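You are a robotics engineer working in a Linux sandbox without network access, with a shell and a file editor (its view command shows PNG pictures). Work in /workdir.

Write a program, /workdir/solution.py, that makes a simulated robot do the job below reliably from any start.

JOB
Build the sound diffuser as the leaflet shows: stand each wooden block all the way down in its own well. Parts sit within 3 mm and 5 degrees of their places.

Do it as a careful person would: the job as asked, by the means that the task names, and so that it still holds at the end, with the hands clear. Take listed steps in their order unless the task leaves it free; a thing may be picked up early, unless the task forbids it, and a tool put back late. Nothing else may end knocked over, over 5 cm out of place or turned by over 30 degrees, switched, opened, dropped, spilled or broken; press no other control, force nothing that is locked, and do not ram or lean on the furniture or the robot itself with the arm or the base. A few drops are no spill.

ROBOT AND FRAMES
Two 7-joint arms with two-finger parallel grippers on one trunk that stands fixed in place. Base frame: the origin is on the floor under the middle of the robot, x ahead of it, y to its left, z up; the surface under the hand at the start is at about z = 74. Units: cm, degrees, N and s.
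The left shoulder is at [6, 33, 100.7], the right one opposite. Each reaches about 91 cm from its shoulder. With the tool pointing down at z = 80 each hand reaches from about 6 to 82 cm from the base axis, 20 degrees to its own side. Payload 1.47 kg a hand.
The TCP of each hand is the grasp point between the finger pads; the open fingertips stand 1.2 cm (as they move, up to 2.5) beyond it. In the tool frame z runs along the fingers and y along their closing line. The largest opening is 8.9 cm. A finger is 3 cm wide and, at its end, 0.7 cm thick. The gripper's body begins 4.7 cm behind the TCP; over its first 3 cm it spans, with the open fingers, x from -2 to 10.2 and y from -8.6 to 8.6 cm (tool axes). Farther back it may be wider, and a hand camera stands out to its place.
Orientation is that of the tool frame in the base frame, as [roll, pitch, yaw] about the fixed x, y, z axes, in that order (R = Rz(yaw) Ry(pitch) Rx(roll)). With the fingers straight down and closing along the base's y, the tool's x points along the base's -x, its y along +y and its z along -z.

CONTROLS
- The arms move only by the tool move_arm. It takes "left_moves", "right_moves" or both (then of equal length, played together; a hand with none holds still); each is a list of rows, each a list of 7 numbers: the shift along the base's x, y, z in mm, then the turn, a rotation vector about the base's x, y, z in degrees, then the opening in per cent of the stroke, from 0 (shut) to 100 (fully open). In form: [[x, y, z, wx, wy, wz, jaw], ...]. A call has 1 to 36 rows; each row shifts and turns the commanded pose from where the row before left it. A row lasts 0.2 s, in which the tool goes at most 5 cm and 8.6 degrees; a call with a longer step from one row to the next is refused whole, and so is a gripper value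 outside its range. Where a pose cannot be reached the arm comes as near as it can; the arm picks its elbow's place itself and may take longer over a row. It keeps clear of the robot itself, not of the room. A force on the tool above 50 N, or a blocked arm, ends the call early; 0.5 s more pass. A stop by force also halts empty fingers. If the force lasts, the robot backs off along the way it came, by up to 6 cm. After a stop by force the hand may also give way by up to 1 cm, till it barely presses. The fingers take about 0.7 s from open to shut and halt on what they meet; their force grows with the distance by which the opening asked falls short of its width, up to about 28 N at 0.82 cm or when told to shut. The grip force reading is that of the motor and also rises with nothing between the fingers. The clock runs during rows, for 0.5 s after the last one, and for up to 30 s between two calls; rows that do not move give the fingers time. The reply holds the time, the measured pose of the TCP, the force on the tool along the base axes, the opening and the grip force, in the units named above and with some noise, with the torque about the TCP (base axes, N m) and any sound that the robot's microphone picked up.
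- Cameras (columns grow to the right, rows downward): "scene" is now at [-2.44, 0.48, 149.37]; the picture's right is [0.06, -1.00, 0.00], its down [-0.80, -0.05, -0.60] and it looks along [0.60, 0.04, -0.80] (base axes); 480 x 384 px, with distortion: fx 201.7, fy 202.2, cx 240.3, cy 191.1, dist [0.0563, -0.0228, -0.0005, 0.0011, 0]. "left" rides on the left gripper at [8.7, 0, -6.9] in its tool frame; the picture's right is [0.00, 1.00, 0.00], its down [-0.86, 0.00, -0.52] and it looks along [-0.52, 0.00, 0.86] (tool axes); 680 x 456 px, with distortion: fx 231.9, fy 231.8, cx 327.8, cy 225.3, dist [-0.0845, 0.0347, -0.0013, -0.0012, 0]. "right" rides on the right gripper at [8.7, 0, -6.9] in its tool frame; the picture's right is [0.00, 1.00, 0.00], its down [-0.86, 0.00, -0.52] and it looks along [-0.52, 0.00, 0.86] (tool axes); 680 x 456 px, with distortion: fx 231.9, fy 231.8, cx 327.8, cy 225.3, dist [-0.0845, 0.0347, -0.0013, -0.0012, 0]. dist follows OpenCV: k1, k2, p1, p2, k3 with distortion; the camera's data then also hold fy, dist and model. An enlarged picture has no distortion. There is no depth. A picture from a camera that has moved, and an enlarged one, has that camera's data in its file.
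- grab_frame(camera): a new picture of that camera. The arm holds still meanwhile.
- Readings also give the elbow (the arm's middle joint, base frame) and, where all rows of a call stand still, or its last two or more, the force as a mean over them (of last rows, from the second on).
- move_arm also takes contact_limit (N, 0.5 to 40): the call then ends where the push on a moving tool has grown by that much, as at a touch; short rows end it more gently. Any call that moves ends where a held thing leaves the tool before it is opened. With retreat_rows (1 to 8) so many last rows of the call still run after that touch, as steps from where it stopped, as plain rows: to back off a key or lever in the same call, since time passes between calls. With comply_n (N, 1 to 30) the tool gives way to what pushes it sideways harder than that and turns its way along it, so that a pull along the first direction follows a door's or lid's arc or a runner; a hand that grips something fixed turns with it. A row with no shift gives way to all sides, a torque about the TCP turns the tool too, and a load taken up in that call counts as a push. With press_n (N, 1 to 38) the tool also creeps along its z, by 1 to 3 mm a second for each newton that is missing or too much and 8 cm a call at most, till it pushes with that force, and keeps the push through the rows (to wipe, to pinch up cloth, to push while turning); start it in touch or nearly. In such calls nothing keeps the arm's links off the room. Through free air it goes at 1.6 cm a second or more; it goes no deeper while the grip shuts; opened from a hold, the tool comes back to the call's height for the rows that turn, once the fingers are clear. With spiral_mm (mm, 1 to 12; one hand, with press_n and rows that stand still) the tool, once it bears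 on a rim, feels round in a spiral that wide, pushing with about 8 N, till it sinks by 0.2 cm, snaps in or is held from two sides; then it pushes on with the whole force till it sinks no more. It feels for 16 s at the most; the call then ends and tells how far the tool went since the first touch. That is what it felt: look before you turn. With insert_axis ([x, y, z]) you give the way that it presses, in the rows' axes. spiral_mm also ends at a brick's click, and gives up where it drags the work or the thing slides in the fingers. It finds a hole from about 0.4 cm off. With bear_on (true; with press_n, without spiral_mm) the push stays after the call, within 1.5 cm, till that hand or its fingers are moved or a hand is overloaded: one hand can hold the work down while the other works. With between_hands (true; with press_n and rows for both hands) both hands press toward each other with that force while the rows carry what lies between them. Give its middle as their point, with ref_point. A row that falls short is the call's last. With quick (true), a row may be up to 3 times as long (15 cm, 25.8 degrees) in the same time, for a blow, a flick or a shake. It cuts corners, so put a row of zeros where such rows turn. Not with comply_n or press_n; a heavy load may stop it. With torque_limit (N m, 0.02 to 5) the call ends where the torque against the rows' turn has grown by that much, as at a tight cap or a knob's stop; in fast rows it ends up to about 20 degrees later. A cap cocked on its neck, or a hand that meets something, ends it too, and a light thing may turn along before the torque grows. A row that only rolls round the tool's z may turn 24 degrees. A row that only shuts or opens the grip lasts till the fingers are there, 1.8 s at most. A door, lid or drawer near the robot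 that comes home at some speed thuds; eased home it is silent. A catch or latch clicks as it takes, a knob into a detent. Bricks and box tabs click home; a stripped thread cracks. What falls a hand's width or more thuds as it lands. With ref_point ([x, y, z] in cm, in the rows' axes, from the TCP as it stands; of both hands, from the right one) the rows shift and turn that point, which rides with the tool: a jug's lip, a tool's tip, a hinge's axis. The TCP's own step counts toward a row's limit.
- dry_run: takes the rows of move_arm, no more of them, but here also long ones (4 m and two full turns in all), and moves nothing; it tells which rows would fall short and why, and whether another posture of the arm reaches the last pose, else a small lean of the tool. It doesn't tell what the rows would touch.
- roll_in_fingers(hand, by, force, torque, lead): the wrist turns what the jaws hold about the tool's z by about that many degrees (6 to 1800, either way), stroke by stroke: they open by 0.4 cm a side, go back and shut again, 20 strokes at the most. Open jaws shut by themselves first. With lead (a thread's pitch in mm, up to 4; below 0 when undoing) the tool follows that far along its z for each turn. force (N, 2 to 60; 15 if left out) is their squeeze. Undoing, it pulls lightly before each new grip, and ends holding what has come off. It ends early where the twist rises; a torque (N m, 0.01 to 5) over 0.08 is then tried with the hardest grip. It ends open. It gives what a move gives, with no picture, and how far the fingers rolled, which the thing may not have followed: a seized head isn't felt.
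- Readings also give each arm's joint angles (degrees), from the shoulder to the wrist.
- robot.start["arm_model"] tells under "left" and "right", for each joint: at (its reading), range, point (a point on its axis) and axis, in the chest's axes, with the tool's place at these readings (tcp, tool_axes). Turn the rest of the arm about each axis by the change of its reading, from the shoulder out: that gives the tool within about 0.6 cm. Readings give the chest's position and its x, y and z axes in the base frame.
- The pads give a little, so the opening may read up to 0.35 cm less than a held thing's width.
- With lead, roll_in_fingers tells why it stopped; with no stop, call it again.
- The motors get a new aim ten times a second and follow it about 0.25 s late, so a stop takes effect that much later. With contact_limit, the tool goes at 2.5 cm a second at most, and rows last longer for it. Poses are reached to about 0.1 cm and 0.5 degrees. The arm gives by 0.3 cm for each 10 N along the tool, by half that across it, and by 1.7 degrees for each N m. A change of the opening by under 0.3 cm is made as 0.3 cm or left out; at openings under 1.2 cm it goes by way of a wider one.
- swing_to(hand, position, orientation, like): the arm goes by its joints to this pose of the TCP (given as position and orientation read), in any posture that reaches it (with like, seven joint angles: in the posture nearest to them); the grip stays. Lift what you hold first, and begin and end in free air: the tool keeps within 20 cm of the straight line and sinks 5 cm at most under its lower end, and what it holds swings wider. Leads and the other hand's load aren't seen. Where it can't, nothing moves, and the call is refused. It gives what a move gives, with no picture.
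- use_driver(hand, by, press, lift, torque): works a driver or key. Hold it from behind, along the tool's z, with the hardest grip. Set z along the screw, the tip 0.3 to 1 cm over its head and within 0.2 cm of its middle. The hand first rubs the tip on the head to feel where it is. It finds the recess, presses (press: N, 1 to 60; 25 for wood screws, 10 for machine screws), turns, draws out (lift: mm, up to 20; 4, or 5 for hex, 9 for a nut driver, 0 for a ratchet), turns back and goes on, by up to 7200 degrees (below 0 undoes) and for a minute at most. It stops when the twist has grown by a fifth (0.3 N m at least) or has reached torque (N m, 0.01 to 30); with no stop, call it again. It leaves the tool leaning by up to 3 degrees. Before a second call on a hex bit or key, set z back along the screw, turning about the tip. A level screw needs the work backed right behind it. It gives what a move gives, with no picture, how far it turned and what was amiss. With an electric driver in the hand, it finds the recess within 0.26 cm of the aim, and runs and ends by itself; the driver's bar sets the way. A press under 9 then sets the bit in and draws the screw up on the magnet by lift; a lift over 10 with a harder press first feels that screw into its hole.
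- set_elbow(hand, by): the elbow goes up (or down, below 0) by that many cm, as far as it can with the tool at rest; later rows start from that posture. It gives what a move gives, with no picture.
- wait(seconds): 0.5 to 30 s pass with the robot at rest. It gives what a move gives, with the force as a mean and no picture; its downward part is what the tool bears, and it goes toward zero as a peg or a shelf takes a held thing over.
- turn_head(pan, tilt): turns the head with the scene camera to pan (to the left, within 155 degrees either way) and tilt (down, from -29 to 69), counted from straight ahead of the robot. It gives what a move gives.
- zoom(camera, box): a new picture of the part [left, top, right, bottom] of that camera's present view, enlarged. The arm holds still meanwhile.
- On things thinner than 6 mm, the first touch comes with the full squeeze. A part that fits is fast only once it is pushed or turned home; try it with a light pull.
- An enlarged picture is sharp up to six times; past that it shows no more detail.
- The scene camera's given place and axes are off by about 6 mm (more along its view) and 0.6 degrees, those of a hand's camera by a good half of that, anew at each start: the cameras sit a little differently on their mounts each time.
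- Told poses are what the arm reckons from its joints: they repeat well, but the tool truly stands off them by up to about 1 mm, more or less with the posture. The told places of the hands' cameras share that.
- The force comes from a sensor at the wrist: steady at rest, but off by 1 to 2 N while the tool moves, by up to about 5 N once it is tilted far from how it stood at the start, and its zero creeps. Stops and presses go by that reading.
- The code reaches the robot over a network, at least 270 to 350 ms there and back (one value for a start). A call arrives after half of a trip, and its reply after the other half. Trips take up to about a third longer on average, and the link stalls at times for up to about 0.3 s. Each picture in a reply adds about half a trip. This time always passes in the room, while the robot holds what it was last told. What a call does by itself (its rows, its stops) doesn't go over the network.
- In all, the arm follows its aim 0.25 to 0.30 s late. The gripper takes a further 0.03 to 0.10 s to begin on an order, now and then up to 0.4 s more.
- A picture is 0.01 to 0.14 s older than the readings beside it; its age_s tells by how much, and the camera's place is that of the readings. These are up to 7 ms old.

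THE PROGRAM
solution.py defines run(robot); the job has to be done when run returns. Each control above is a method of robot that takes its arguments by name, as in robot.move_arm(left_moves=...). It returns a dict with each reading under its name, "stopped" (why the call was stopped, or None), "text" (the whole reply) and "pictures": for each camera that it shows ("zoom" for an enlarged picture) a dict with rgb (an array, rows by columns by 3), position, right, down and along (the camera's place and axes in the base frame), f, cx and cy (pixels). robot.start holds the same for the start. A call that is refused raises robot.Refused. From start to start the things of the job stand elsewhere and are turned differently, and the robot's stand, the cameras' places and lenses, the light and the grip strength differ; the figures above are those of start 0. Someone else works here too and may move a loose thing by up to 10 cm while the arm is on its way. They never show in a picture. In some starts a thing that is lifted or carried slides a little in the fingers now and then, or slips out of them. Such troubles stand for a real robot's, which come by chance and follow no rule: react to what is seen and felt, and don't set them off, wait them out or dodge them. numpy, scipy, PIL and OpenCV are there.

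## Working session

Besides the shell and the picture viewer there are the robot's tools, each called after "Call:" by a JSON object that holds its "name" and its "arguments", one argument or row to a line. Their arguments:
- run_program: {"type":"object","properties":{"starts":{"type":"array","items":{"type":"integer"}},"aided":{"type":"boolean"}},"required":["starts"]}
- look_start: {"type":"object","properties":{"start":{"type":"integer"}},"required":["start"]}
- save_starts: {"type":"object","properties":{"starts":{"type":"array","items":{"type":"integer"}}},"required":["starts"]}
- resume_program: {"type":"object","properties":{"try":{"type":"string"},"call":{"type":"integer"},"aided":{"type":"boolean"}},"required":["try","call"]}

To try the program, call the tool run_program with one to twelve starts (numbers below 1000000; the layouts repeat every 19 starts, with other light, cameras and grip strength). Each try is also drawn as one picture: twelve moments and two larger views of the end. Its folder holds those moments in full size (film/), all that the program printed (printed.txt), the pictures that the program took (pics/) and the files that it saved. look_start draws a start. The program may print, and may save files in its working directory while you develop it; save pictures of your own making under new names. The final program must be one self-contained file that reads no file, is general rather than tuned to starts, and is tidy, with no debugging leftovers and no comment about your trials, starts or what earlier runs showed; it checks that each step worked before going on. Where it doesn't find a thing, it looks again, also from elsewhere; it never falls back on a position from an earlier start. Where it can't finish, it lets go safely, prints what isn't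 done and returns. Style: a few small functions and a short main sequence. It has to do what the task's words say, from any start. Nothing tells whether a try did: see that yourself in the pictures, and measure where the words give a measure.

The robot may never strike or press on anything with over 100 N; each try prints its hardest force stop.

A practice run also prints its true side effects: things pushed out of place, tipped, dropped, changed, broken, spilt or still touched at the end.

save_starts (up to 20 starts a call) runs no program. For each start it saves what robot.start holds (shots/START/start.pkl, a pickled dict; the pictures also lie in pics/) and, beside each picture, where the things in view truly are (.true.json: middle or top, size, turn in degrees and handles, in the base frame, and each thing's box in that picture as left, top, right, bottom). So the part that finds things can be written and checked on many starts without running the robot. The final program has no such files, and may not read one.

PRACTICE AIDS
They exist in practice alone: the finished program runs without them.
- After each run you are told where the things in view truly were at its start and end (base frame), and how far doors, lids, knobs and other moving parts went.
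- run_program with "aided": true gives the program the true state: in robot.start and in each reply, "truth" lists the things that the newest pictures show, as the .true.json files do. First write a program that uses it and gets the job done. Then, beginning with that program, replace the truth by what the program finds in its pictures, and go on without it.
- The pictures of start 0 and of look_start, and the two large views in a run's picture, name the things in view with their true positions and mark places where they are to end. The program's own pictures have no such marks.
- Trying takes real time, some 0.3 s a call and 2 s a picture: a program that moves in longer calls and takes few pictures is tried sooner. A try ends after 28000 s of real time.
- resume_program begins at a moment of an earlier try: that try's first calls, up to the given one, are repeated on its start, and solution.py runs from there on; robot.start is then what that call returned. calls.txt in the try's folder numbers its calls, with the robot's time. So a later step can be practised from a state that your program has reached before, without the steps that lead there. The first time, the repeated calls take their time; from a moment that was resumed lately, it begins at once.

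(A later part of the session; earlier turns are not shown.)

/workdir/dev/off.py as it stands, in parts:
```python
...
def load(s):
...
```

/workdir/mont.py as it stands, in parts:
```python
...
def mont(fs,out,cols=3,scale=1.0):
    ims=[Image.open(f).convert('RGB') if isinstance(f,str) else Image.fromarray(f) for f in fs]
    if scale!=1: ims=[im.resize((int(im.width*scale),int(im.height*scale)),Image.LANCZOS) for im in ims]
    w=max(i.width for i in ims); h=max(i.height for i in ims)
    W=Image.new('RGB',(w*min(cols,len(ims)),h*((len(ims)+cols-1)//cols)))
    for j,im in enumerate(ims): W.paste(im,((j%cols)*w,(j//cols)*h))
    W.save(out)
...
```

View /workdir/start0/pics/000_scene.png

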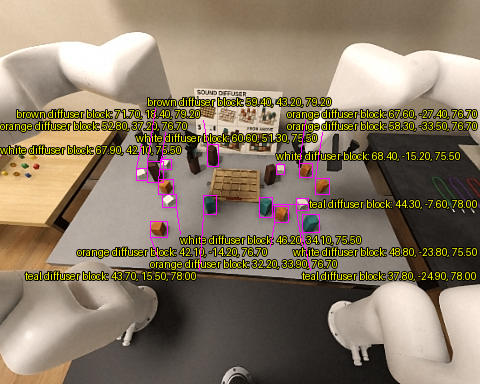

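```bash
cd /workdir; ls runs/008_start21 runs/008_start21/pics | head -60; cat runs/008_start21/out.txt | cut -c1-260 | head -40; cat mont.py
```

```text
runs/008_start21:
calls.txt
film
film.png
log.pkl
out.txt
pics
printed.txt
solution.py

runs/008_start21/pics:
000_left.json
000_left.png
000_right.json
000_right.png
000_scene.json
000_scene.png
005_scene.json
005_scene.png
006_zoom.json
006_zoom.png
007_zoom.json
007_zoom.png
010_left.json
010_left.png
012_left.json
012_left.png
016_left.json
016_left.png
019_left.json
019_left.png
021_left.json
021_left.png
022_zoom.json
022_zoom.png
025_left.json
025_left.png
026_zoom.json
026_zoom.png
029_left.json
029_left.png
030_zoom.json
030_zoom.png
032_left.json
032_left.png
034_zoom.json
034_zoom.png
040_right.json
040_right.png
042_right.json
042_right.png
047_right.json
047_right.png
049_right.json
049_right.png
052_right.json
052_right.png
053_zoom.json
053_zoom.png
055_right.json
park [-26.1, -36.6, -7.1, 120.2, -4.2, 96.2, -32.4]
park [-26.7, -36.5, -6.8, 120.2, -4.0, 96.2, -32.5]
left [ 66  28 112] -> [66.03, 27.98, 112.02] [179.9, 0.1, 0.3] [-2.5, 35.0, 15.5, 43.3, -8.9, 102.7, 8.7] 8.88 0.1 [-0.1, 0.0, 0.1] None [190.0, -170.0]
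left [ 62  45 112] -> [61.98, 45.06, 112.03] [-179.8, 0.0, 89.9] [-11.3, 23.3, -1.3, 60.8, 0.5, 96.0, 77.5] 8.88 0.1 [0.3, -0.5, 0.0] None [260.0, -100.0]
left [ 62  30 112] -> [61.95, 29.93, 112.08] [-179.7, 0.0, 0.2] [-9.2, 20.5, 17.5, 65.9, -6.3, 94.6, 6.9] 8.88 0.0 [-0.1, -0.1, 0.1] None [190.0, -170.0]
left [ 62  18 112] -> [62.02, 18.04, 111.91] [179.8, 0.1, -90.3] [-3.9, 28.1, 31.1, 57.3, -14.2, 98.2, -68.2] 8.88 0.0 [0.3, -0.3, 0.3] None [110.0, -250.0]
left [ 42  28 112] -> [41.98, 28.01, 111.99] [179.9, -0.2, -140.0] [-22.0, -23.4, 22.8, 112.5, 8.8, 89.4, -141.0] 8.88 0.0 [0.1, -0.2, 0.4] None [40.0, -360.0]
left [63.25  1.   96.  ] -> [63.26, 0.95, 95.95] [-180.0, 0.2, -150.0] [10.2, 44.2, 34.3, 60.6, -23.5, 81.3, -110.0] 8.88 0.0 [0.2, -0.4, -0.1] None [70.0, -300.0]
left [63.25  1.   96.  ] -> [63.26, 0.96, 96.0] [180.0, -0.1, -59.9] [18.3, 41.3, 19.0, 61.1, -12.6, 79.4, -24.8] 8.88 0.1 [0.3, -0.3, 0.0] None [160.0, -210.0]
left [63.25  1.   96.  ] -> [63.25, 0.91, 95.97] [-179.8, -0.2, 29.8] [27.3, 40.3, 3.6, 60.9, -2.6, 78.9, 60.3] 8.88 0.0 [0.4, -0.3, 0.0] None [250.0, -120.0]
left [63.25  1.   96.  ] -> [63.3, 1.16, 96.01] [180.0, 0.0, 120.3] [35.8, 40.5, -11.6, 61.2, 7.6, 79.0, 145.8] 8.88 0.1 [0.0, -0.1, 0.1] None [340.0, -30.0]
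left [63.25  1.   96.  ] -> [63.21, 0.97, 95.96] [-180.0, 0.0, 0.0] [23.1, 40.4, 10.6, 61.2, -7.0, 78.9, 32.5] 8.88 0.1 [0.7, -0.4, 0.6] None [220.0, -150.0]
park [-26.8, -36.6, -6.7, 120.3, -4.1, 96.2, -32.6]
right [ 66 -28 112] -> [66.04, -27.97, 111.98] [-179.9, 0.0, 0.0] [-2.9, 34.5, 16.1, 44.4, -9.2, 102.0, 8.5] 8.88 0.1 [0.1, 0.2, -0.1] None [170.0, -190.0]
right [ 62 -45 112] -> [61.99, -45.08, 112.0] [179.9, 0.0, -89.9] [-11.6, 23.3, -0.8, 60.9, 0.3, 95.9, 77.6] 8.88 0.1 [0.3, 0.3, -0.4] None [100.0, -260.0]
right [ 62 -30 112] -> [61.96, -29.92, 112.04] [179.8, 0.0, -0.3] [-9.5, 20.4, 17.7, 66.0, -6.3, 94.4, 7.0] 8.88 0.1 [0.2, -0.1, -0.5] None [170.0, -190.0]
right [ 62 -18 112] -> [61.97, -18.07, 112.01] [-179.9, -0.2, 90.1] [-4.3, 27.7, 31.3, 57.8, -13.9, 97.9, -68.1] 8.88 0.1 [0.1, 0.2, -0.3] None [250.0, -110.0]
right [ 42 -28 112] -> [42.05, -28.01, 112.03] [179.8, 0.1, 139.8] [-22.1, -23.6, 22.8, 112.7, 9.0, 89.0, -141.0] 8.88 0.0 [0.3, 0.3, -0.2] None [360.0, -40.0]
right [63.25 -3.   96.  ] -> [63.23, -2.98, 96.01] [-179.8, 0.0, 150.1] [7.3, 41.7, 34.5, 64.7, -22.7, 80.1, -111.4] 8.88 0.1 [-0.1, 0.2, -0.5] None [300.0, -70.0]
right [63.25 -3.   96.  ] -> [63.21, -2.94, 96.0] [-179.7, 0.0, 60.3] [15.9, 38.7, 19.2, 65.2, -11.9, 78.1, -26.7] 8.88 0.1 [0.2, 0.1, -0.4] None [210.0, -160.0]
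right [63.25 -3.   96.  ] -> [63.22, -3.16, 95.97] [179.7, 0.3, -30.2] [25.3, 37.5, 3.6, 65.3, -2.2, 77.6, 58.8] 8.88 0.0 [0.2, 0.2, -0.5] None [120.0, -250.0]
right [63.25 -3.   96.  ] -> [63.21, -3.0, 96.05] [179.9, -0.3, -120.0] [34.8, 38.1, -11.5, 64.9, 7.2, 78.0, 144.1] 8.88 0.0 [-0.1, 0.2, -0.5] None [30.0, -340.0]
right [63.25 -3.   96.  ] -> [63.21, -2.99, 96.0] [179.9, -0.3, -0.1] [21.0, 37.4, 10.8, 66.1, -6.9, 76.9, 31.3] 8.88 0.1 [0.4, -0.1, -0.4] None [150.0, -220.0]
park [-26.8, -36.5, -6.6, 120.2, -4.0, 96.1, -32.3]
right [ 41.4 -26.7 100. ] -> [41.35, -26.72, 100.04] [-179.7, -0.1, -6.8] [-17.9, -25.2, 23.9, 133.6, 10.9, 69.9, 7.1] 5.28 0.0 [0.1, 0.1, -0.7] None [220.0, -200.0]
right [ 41.4  -26.7   85.97] -> [41.38, -26.66, 85.92] [-179.7, -0.1, -6.8] [-19.5, -13.1, 29.9, 148.5, 9.8, 43.2, 9.4] 5.28 0.1 [0.3, 0.0, -0.5] None [200.0, -190.0]
right [ 41.4  -26.7   77.97] -> [41.42, -26.66, 77.95] [-179.7, -0.1, -6.8] [-21.4, 2.0, 31.1, 151.8, -1.8, 26.3, 18.2] 5.28 0.1 [0.1, -0.1, -0.2] None [150.0, -190.0]
right [ 41.4  -26.7   77.97] -> [41.31, -26.78, 77.99] [-179.8, -0.1, -6.8] [-21.4, 1.7, 31.0, 152.1, -1.5, 26.3, 17.8] 3.6 25.3 [0.0, -0.2, -0.3] None [150.0, -190.0]
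right [ 41.4  -26.7   89.97] -> [41.46, -26.68, 89.93] [-179.7, -0.1, -6.8] [-18.6, -18.1, 27.9, 145.2, 11.0, 51.3, 8.1] 3.6 26.2 [0.1, 0.3, -0.8] None [200.0, -190.0]
right [63.25 -5.   89.97] -> [63.23, -4.95, 89.95] [179.8, -0.1, -0.1] [3.4, 41.0, 33.6, 76.2, -23.0, 69.6, 38.6] 3.6 26.1 [0.1, 0.1, -0.5] None [150.0, -230.0]
right [63.25 -5.   81.47] -> [63.22, -5.03, 81.47] [179.8, 0.0, -0.1] [4.2, 46.2, 30.5, 81.6, -25.5, 59.2, 40.3] 3.6 26.2 [0.1, -0.1, -0.8] None [170.0, -230.0]
right [63.25 -5.   89.97] -> [63.24, -4.95, 89.98] [179.8, -0.1, -0.1] [3.2, 41.1, 33.9, 76.1, -23.3, 69.7, 38.7] 3.6 25.7 [0.2, 0.1, -0.9] None [150.0, -230.0]
right [ 41.4  -26.7   89.97] -> [41.47, -26.72, 89.96] [179.9, 0.2, -6.9] [-21.2, -18.3, 30.5, 144.8, 11.7, 51.9, 7.6] 3.6 25.8 [0.0, 0.1, -0.7] None [210.0, -190.0]
right [ 41.4  -26.7   79.47] -> [41.39, -26.72, 79.45] [179.9, 0.2, -6.9] [-23.6, -1.2, 33.8, 151.3, 1.3, 29.9, 16.0] 3.6 25.9 [0.1, 0.0, -0.8] None [160.0, -190.0]
right [ 41.4  -26.7   77.77] -> [41.47, -26.72, 77.97] [-180.0, 0.2, -6.9] [-23.7, 2.3, 33.3, 151.4, -2.7, 26.9, 18.9] 3.6 25.8 [-0.2, 0.0, -0.3] stopped in row 7 (right hand): the force on the tool changed by as much as was asked; the commanded pose now lies 
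right [ 41.47 -26.72  77.97] -> [41.48, -26.71, 77.97] [179.9, 0.2, -6.9] [-23.7, 2.3, 33.3, 151.4, -2.7, 26.9, 18.9] 5.28 0.1 [0.0, -0.1, -0.5] None [150.0, -190.0]
right [ 41.4 -26.7 100. ] -> [41.36, -26.73, 100.03] [179.9, 0.2, -6.9] [-19.6, -25.2, 25.5, 133.2, 11.2, 70.3, 6.8] 5.28 0.1 [0.1, 0.0, -0.8] None [220.0, -200.0]
park [-27.4, -36.7, -6.4, 120.4, -3.8, 95.8, -32.8]
left [ 62.2  46.9 100. ] -> [62.19, 46.88, 99.99] [179.9, 0.1, 4.3] [-16.9, 20.6, 3.8, 84.7, -1.3, 74.7, -8.8] 5.28 0.1 [0.3, -0.5, 0.0] None [170.0, -190.0]
left [62.2  46.9  88.47] -> [62.18, 46.91, 88.46] [179.9, 0.0, 4.3] [-16.7, 25.2, 3.3, 97.2, -1.6, 57.6, -8.6] 5.28 0.1 [0.4, -0.6, 0.2] None [200.0, -220.0]
import sys,glob
from PIL import Image
def mont(fs,out,cols=3,scale=1.0):
    ims=[Image.open(f).convert('RGB') if isinstance(f,str) else Image.fromarray(f) for f in fs]
    if scale!=1: ims=[im.resize((int(im.width*scale),int(im.height*scale)),Image.LANCZOS) for im in ims]
    w=max(i.width for i in ims); h=max(i.height for i in ims)
    W=Image.new('RGB',(w*min(cols,len(ims)),h*((len(ims)+cols-1)//cols)))
    for j,im in enumerate(ims): W.paste(im,((j%cols)*w,(j//cols)*h))
    W.save(out)
if __name__=='__main__':
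    mont(sys.argv[4:],sys.argv[1],int(sys.argv[2]),float(sys.argv[3]))
```

```bash
cd /workdir; python3 - <<'E'
import pickle
from mont import mont
L,T=pickle.load(open('runs/008_start21/log.pkl','rb'))
print([(l[0],l[1],l[2]['rgb'].shape[:2]) for l in L])
s=[l[2]['rgb'] for l in L if l[0]=='survey'][:2]+[l[2]['rgb'] for l in L if l[0] in('leaf',)][:1]+[l[2]['rgb'] for l in L if l[0].startswith('over')][1:2]
mont(s,'/tmp/a.png',2,0.9)
E
```

```text
[('scene', 'scene', (384, 480)), ('scenez', 'scene', (384, 480)), ('leaf', 'scene', (384, 480)), ('survey', 'left', (456, 680)), ('survey', 'left', (456, 680)), ('survey', 'left', (456, 680)), ('survey', 'left', (456, 680)), ('cal0', 'left', (456, 680)), ('tray', 'left', (455, 680)), ('cal0', 'left', (456, 680)), ('tray', 'left', (455, 680)), ('cal0', 'left', (456, 680)), ('tray', 'left', (455, 680)), ('cal0', 'left', (456, 680)), ('tray', 'left', (455, 680)), ('survey', 'right', (456, 680)), ('survey', 'right', (456, 680)), ('survey', 'right', (456, 680)), ('survey', 'right', (456, 680)), ('cal0', 'right', (456, 680)), ('tray', 'right', (455, 680)), ('cal0', 'right', (456, 680)), ('tray', 'right', (455, 680)), ('cal0', 'right', (456, 680)), ('tray', 'right', (455, 680)), ('cal0', 'right', (456, 680)), ('tray', 'right', (455, 680)), ('pre white', 'right', (456, 680)), ('at white', 'right', (456, 680)), ('lift white', 'right', (456, 680)), ('held white', 'right', (455, 680)), ('over white', 'right', (455, 680)), ('pre orange', 'left', (456, 680)), ('at orange', 'left', (456, 680)), ('lift orange', 'left', (456, 680)), ('held orange', 'left', (455, 680)), ('over orange', 'left', (455, 680)), ('pre teal', 'left', (456, 680)), ('at teal', 'left', (456, 680)), ('lift teal', 'left', (456, 680)), ('held teal', 'left', (455, 680)),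 ('over teal', 'left', (455, 680))]
```

View /tmp/a.png

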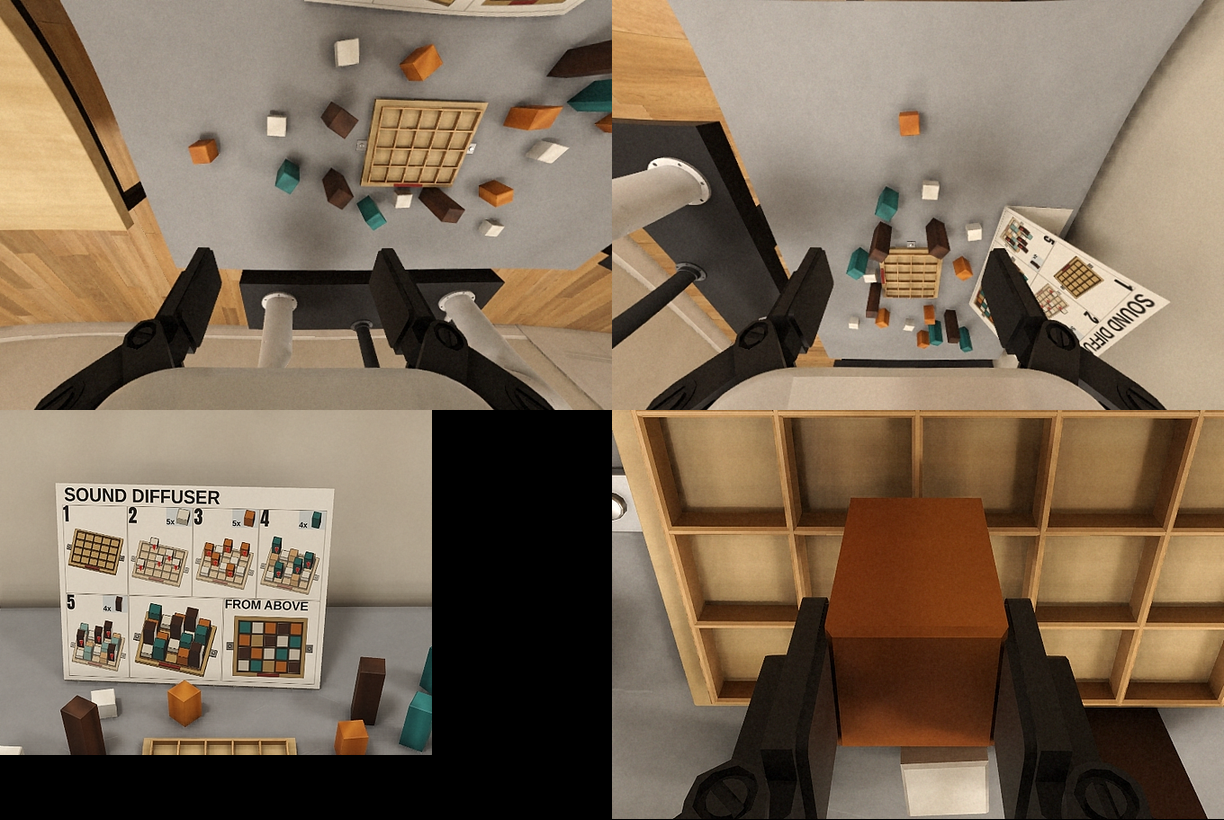

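```bash
cd /workdir; df -h . | tail -1; grep -h stopped runs/008_start2*/out.txt | sed 's/.*stopped in/stopped in/' | cut -c1-330 | sed 's/row [0-9]*/row N/; s/\[[-0-9., ]*\]$//' | sort | uniq -c | sort -rn | head -6; python3 - <<'E'
import pickle,numpy as np
for s in range(19):
    d=pickle.load(open(f'shots/{s}/start.pkl','rb'))
    if s==0: print(list(d.keys())); print(d['arm_model']['left']['range'])
    print(s,d['chest position'],d['left_position'],d['left_joint angles'],d['right_position'],d['right_joint angles'])
E
```

```text
/dev/vda        252G  2.1G   80G   3% /
     14 stopped in row N (left hand): the force on the tool changed by as much as was asked; the commanded pose now lies on the row's line, as far along as the tool got 
     11 stopped in row N (right hand): the force on the tool changed by as much as was asked; the commanded pose now lies on the row's line, as far along as the tool got 
      2 stopped in row N (left hand): the held thing left the tool; the commanded pose is now the measured one 
      1 stopped in row N (right hand): the held thing left the tool; the commanded pose is now the measured one 
      1 stopped in row N (left hand): the force on the tool passed its limit at 50 N (the readings are from after the stop); the commanded pose is now the measured one 
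['stopped', 'text', 't', 'left_position', 'left_orientation', 'left_contact_force', 'left_wrist_torque', 'left_gripper_width', 'left_grasp_force', 'left_joint angles', 'left_elbow', 'right_position', 'right_orientation', 'right_contact_force', 'right_wrist_torque', 'right_gripper_width', 'right_grasp_force', 'right_joint angles', 'right_elbow', 'chest position', 'chest axes', 'head pan, tilt', 'pictures', 'arm_model']
[[-175.0, 175.0], [-116.0, 118.0], [-175.0, 175.0], [-3.0, 181.0], [-175.0, 175.0], [-95.0, 178.0], [-175.0, 175.0]]
0 [-0.0, -0.01, 100.69] [40.66, 22.05, 107.74] [36.8, -23.3, -15.4, 120.7, -6.1, 81.9, -156.6] [41.99, -19.58, 106.74] [81.2, -30.3, -46.9, 118.2, -21.9, 84.0, -139.0]
1 [-0.0, 0.01, 100.7] [45.13, 26.62, 104.73] [70.4, -27.5, -49.5, 119.4, -20.9, 79.9, -151.9] [42.53, -18.33, 107.9] [82.7, -27.4, -47.5, 114.7, -20.0, 84.8, -139.5]
2 [-0.0, -0.01, 100.72] [37.91, 9.63, 107.12] [43.3, -16.3, -6.1, 116.5, -1.7, 79.7, -142.3] [43.08, -23.67, 103.76] [91.6, -44.1, -56.2, 121.7, -35.4, 87.2, -133.4]
3 [-0.0, 0.01, 100.71] [43.88, 14.63, 104.81] [40.3, -11.7, -13.1, 115.7, -2.6, 75.7, -151.9] [40.7, -21.98, 104.18] [78.2, -36.0, -46.2, 125.3, -25.4, 82.2, -138.3]
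4 [0.02, 0.03, 100.69] [40.42, 22.59, 103.21] [37.0, -24.5, -16.8, 128.8, -7.1, 74.8, -156.4] [44.13, -13.86, 103.27] [83.4, -16.7, -50.2, 116.6, -13.3, 74.7, -142.1]
5 [-0.0, 0.0, 100.71] [37.25, 12.19, 107.76] [60.9, -21.9, -22.1, 118.7, -8.0, 81.9, -138.3] [58.03, -31.12, 101.31] [115.7, -41.7, -88.9, 96.4, -41.8, 85.9, -149.2]
6 [-0.02, 0.02, 100.7] [45.49, 28.0, 103.8] [65.4, -25.5, -48.3, 120.6, -19.1, 77.7, -155.6] [45.42, -8.8, 101.5] [27.3, -2.8, 4.2, 112.2, 0.2, 70.7, -148.6]
7 [0.01, -0.01, 100.71] [44.4, 12.83, 104.65] [60.2, -10.3, -29.8, 113.4, -5.2, 75.6, -148.0] [39.7, -23.74, 106.98] [76.4, -39.1, -43.3, 122.8, -25.6, 88.0, -138.8]
8 [0.01, -0.01, 100.7] [50.16, 20.07, 98.88] [15.5, -2.6, 0.8, 116.3, 0.1, 66.4, -163.8] [36.23, -14.89, 109.04] [58.4, -26.4, -21.0, 120.0, -9.2, 85.0, -139.7]
9 [-0.01, 0.01, 100.7] [43.97, 14.42, 99.42] [39.8, -10.2, -12.9, 123.1, -2.4, 66.8, -151.9] [42.88, -17.21, 100.32] [82.6, -24.6, -51.3, 125.1, -20.0, 71.9, -139.8]
10 [-0.0, -0.01, 100.7] [43.65, 15.39, 101.21] [39.7, -12.1, -13.4, 122.0, -3.0, 69.9, -152.4] [47.35, -24.73, 101.66] [67.6, -17.7, -50.1, 119.9, -14.2, 72.2, -156.7]
11 [0.0, -0.02, 100.71] [37.83, 10.04, 108.6] [43.3, -16.8, -6.3, 114.5, -1.8, 82.2, -142.6] [42.01, -19.33, 108.84] [81.4, -29.2, -46.0, 114.4, -20.7, 86.9, -139.7]
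12 [0.01, 0.0, 100.68] [41.45, 20.45, 104.05] [38.3, -20.9, -15.9, 124.8, -5.8, 75.5, -155.3] [37.23, -12.08, 106.89] [62.3, -22.2, -23.2, 120.1, -8.7, 80.4, -137.9]
13 [-0.03, -0.01, 100.71] [43.06, 17.08, 101.09] [39.1, -14.7, -14.3, 124.5, -3.8, 69.8, -153.4] [43.0, -17.25, 99.77] [82.5, -24.2, -51.7, 125.7, -19.9, 70.9, -139.8]
14 [-0.01, 0.01, 100.7] [42.63, 18.06, 106.41] [39.0, -16.9, -14.4, 117.7, -4.2, 78.7, -154.0] [37.84, -10.07, 107.64] [49.2, -17.1, -11.4, 116.1, -3.4, 80.8, -141.1]
15 [0.0, 0.01, 100.71] [47.36, 24.66, 101.94] [87.9, -30.0, -63.3, 118.5, -27.2, 77.5, -145.8] [44.57, -12.61, 104.6] [46.7, -8.8, -17.4, 113.0, -2.7, 75.4, -149.8]
16 [0.0, 0.02, 100.7] [41.92, 33.13, 103.73] [67.6, -42.3, -49.6, 126.1, -31.0, 85.3, -150.5] [44.4, -12.97, 104.02] [55.3, -10.0, -25.5, 114.5, -4.4, 74.5, -148.7]
17 [0.0, -0.01, 100.69] [46.72, 20.81, 100.19] [79.5, -18.9, -56.2, 121.2, -16.6, 70.3, -149.5] [44.77, -11.4, 101.41] [32.6, -6.4, -3.3, 116.1, -0.4, 70.3, -150.6]
18 [0.01, 0.01, 100.7] [46.1, 4.06, 102.07] [25.1, 3.2, 11.1, 104.3, -0.6, 72.5, -143.7] [53.74, -37.89, 100.61] [-103.3, -22.9, 86.4, 108.8, 23.8, 74.1, 155.9]
```

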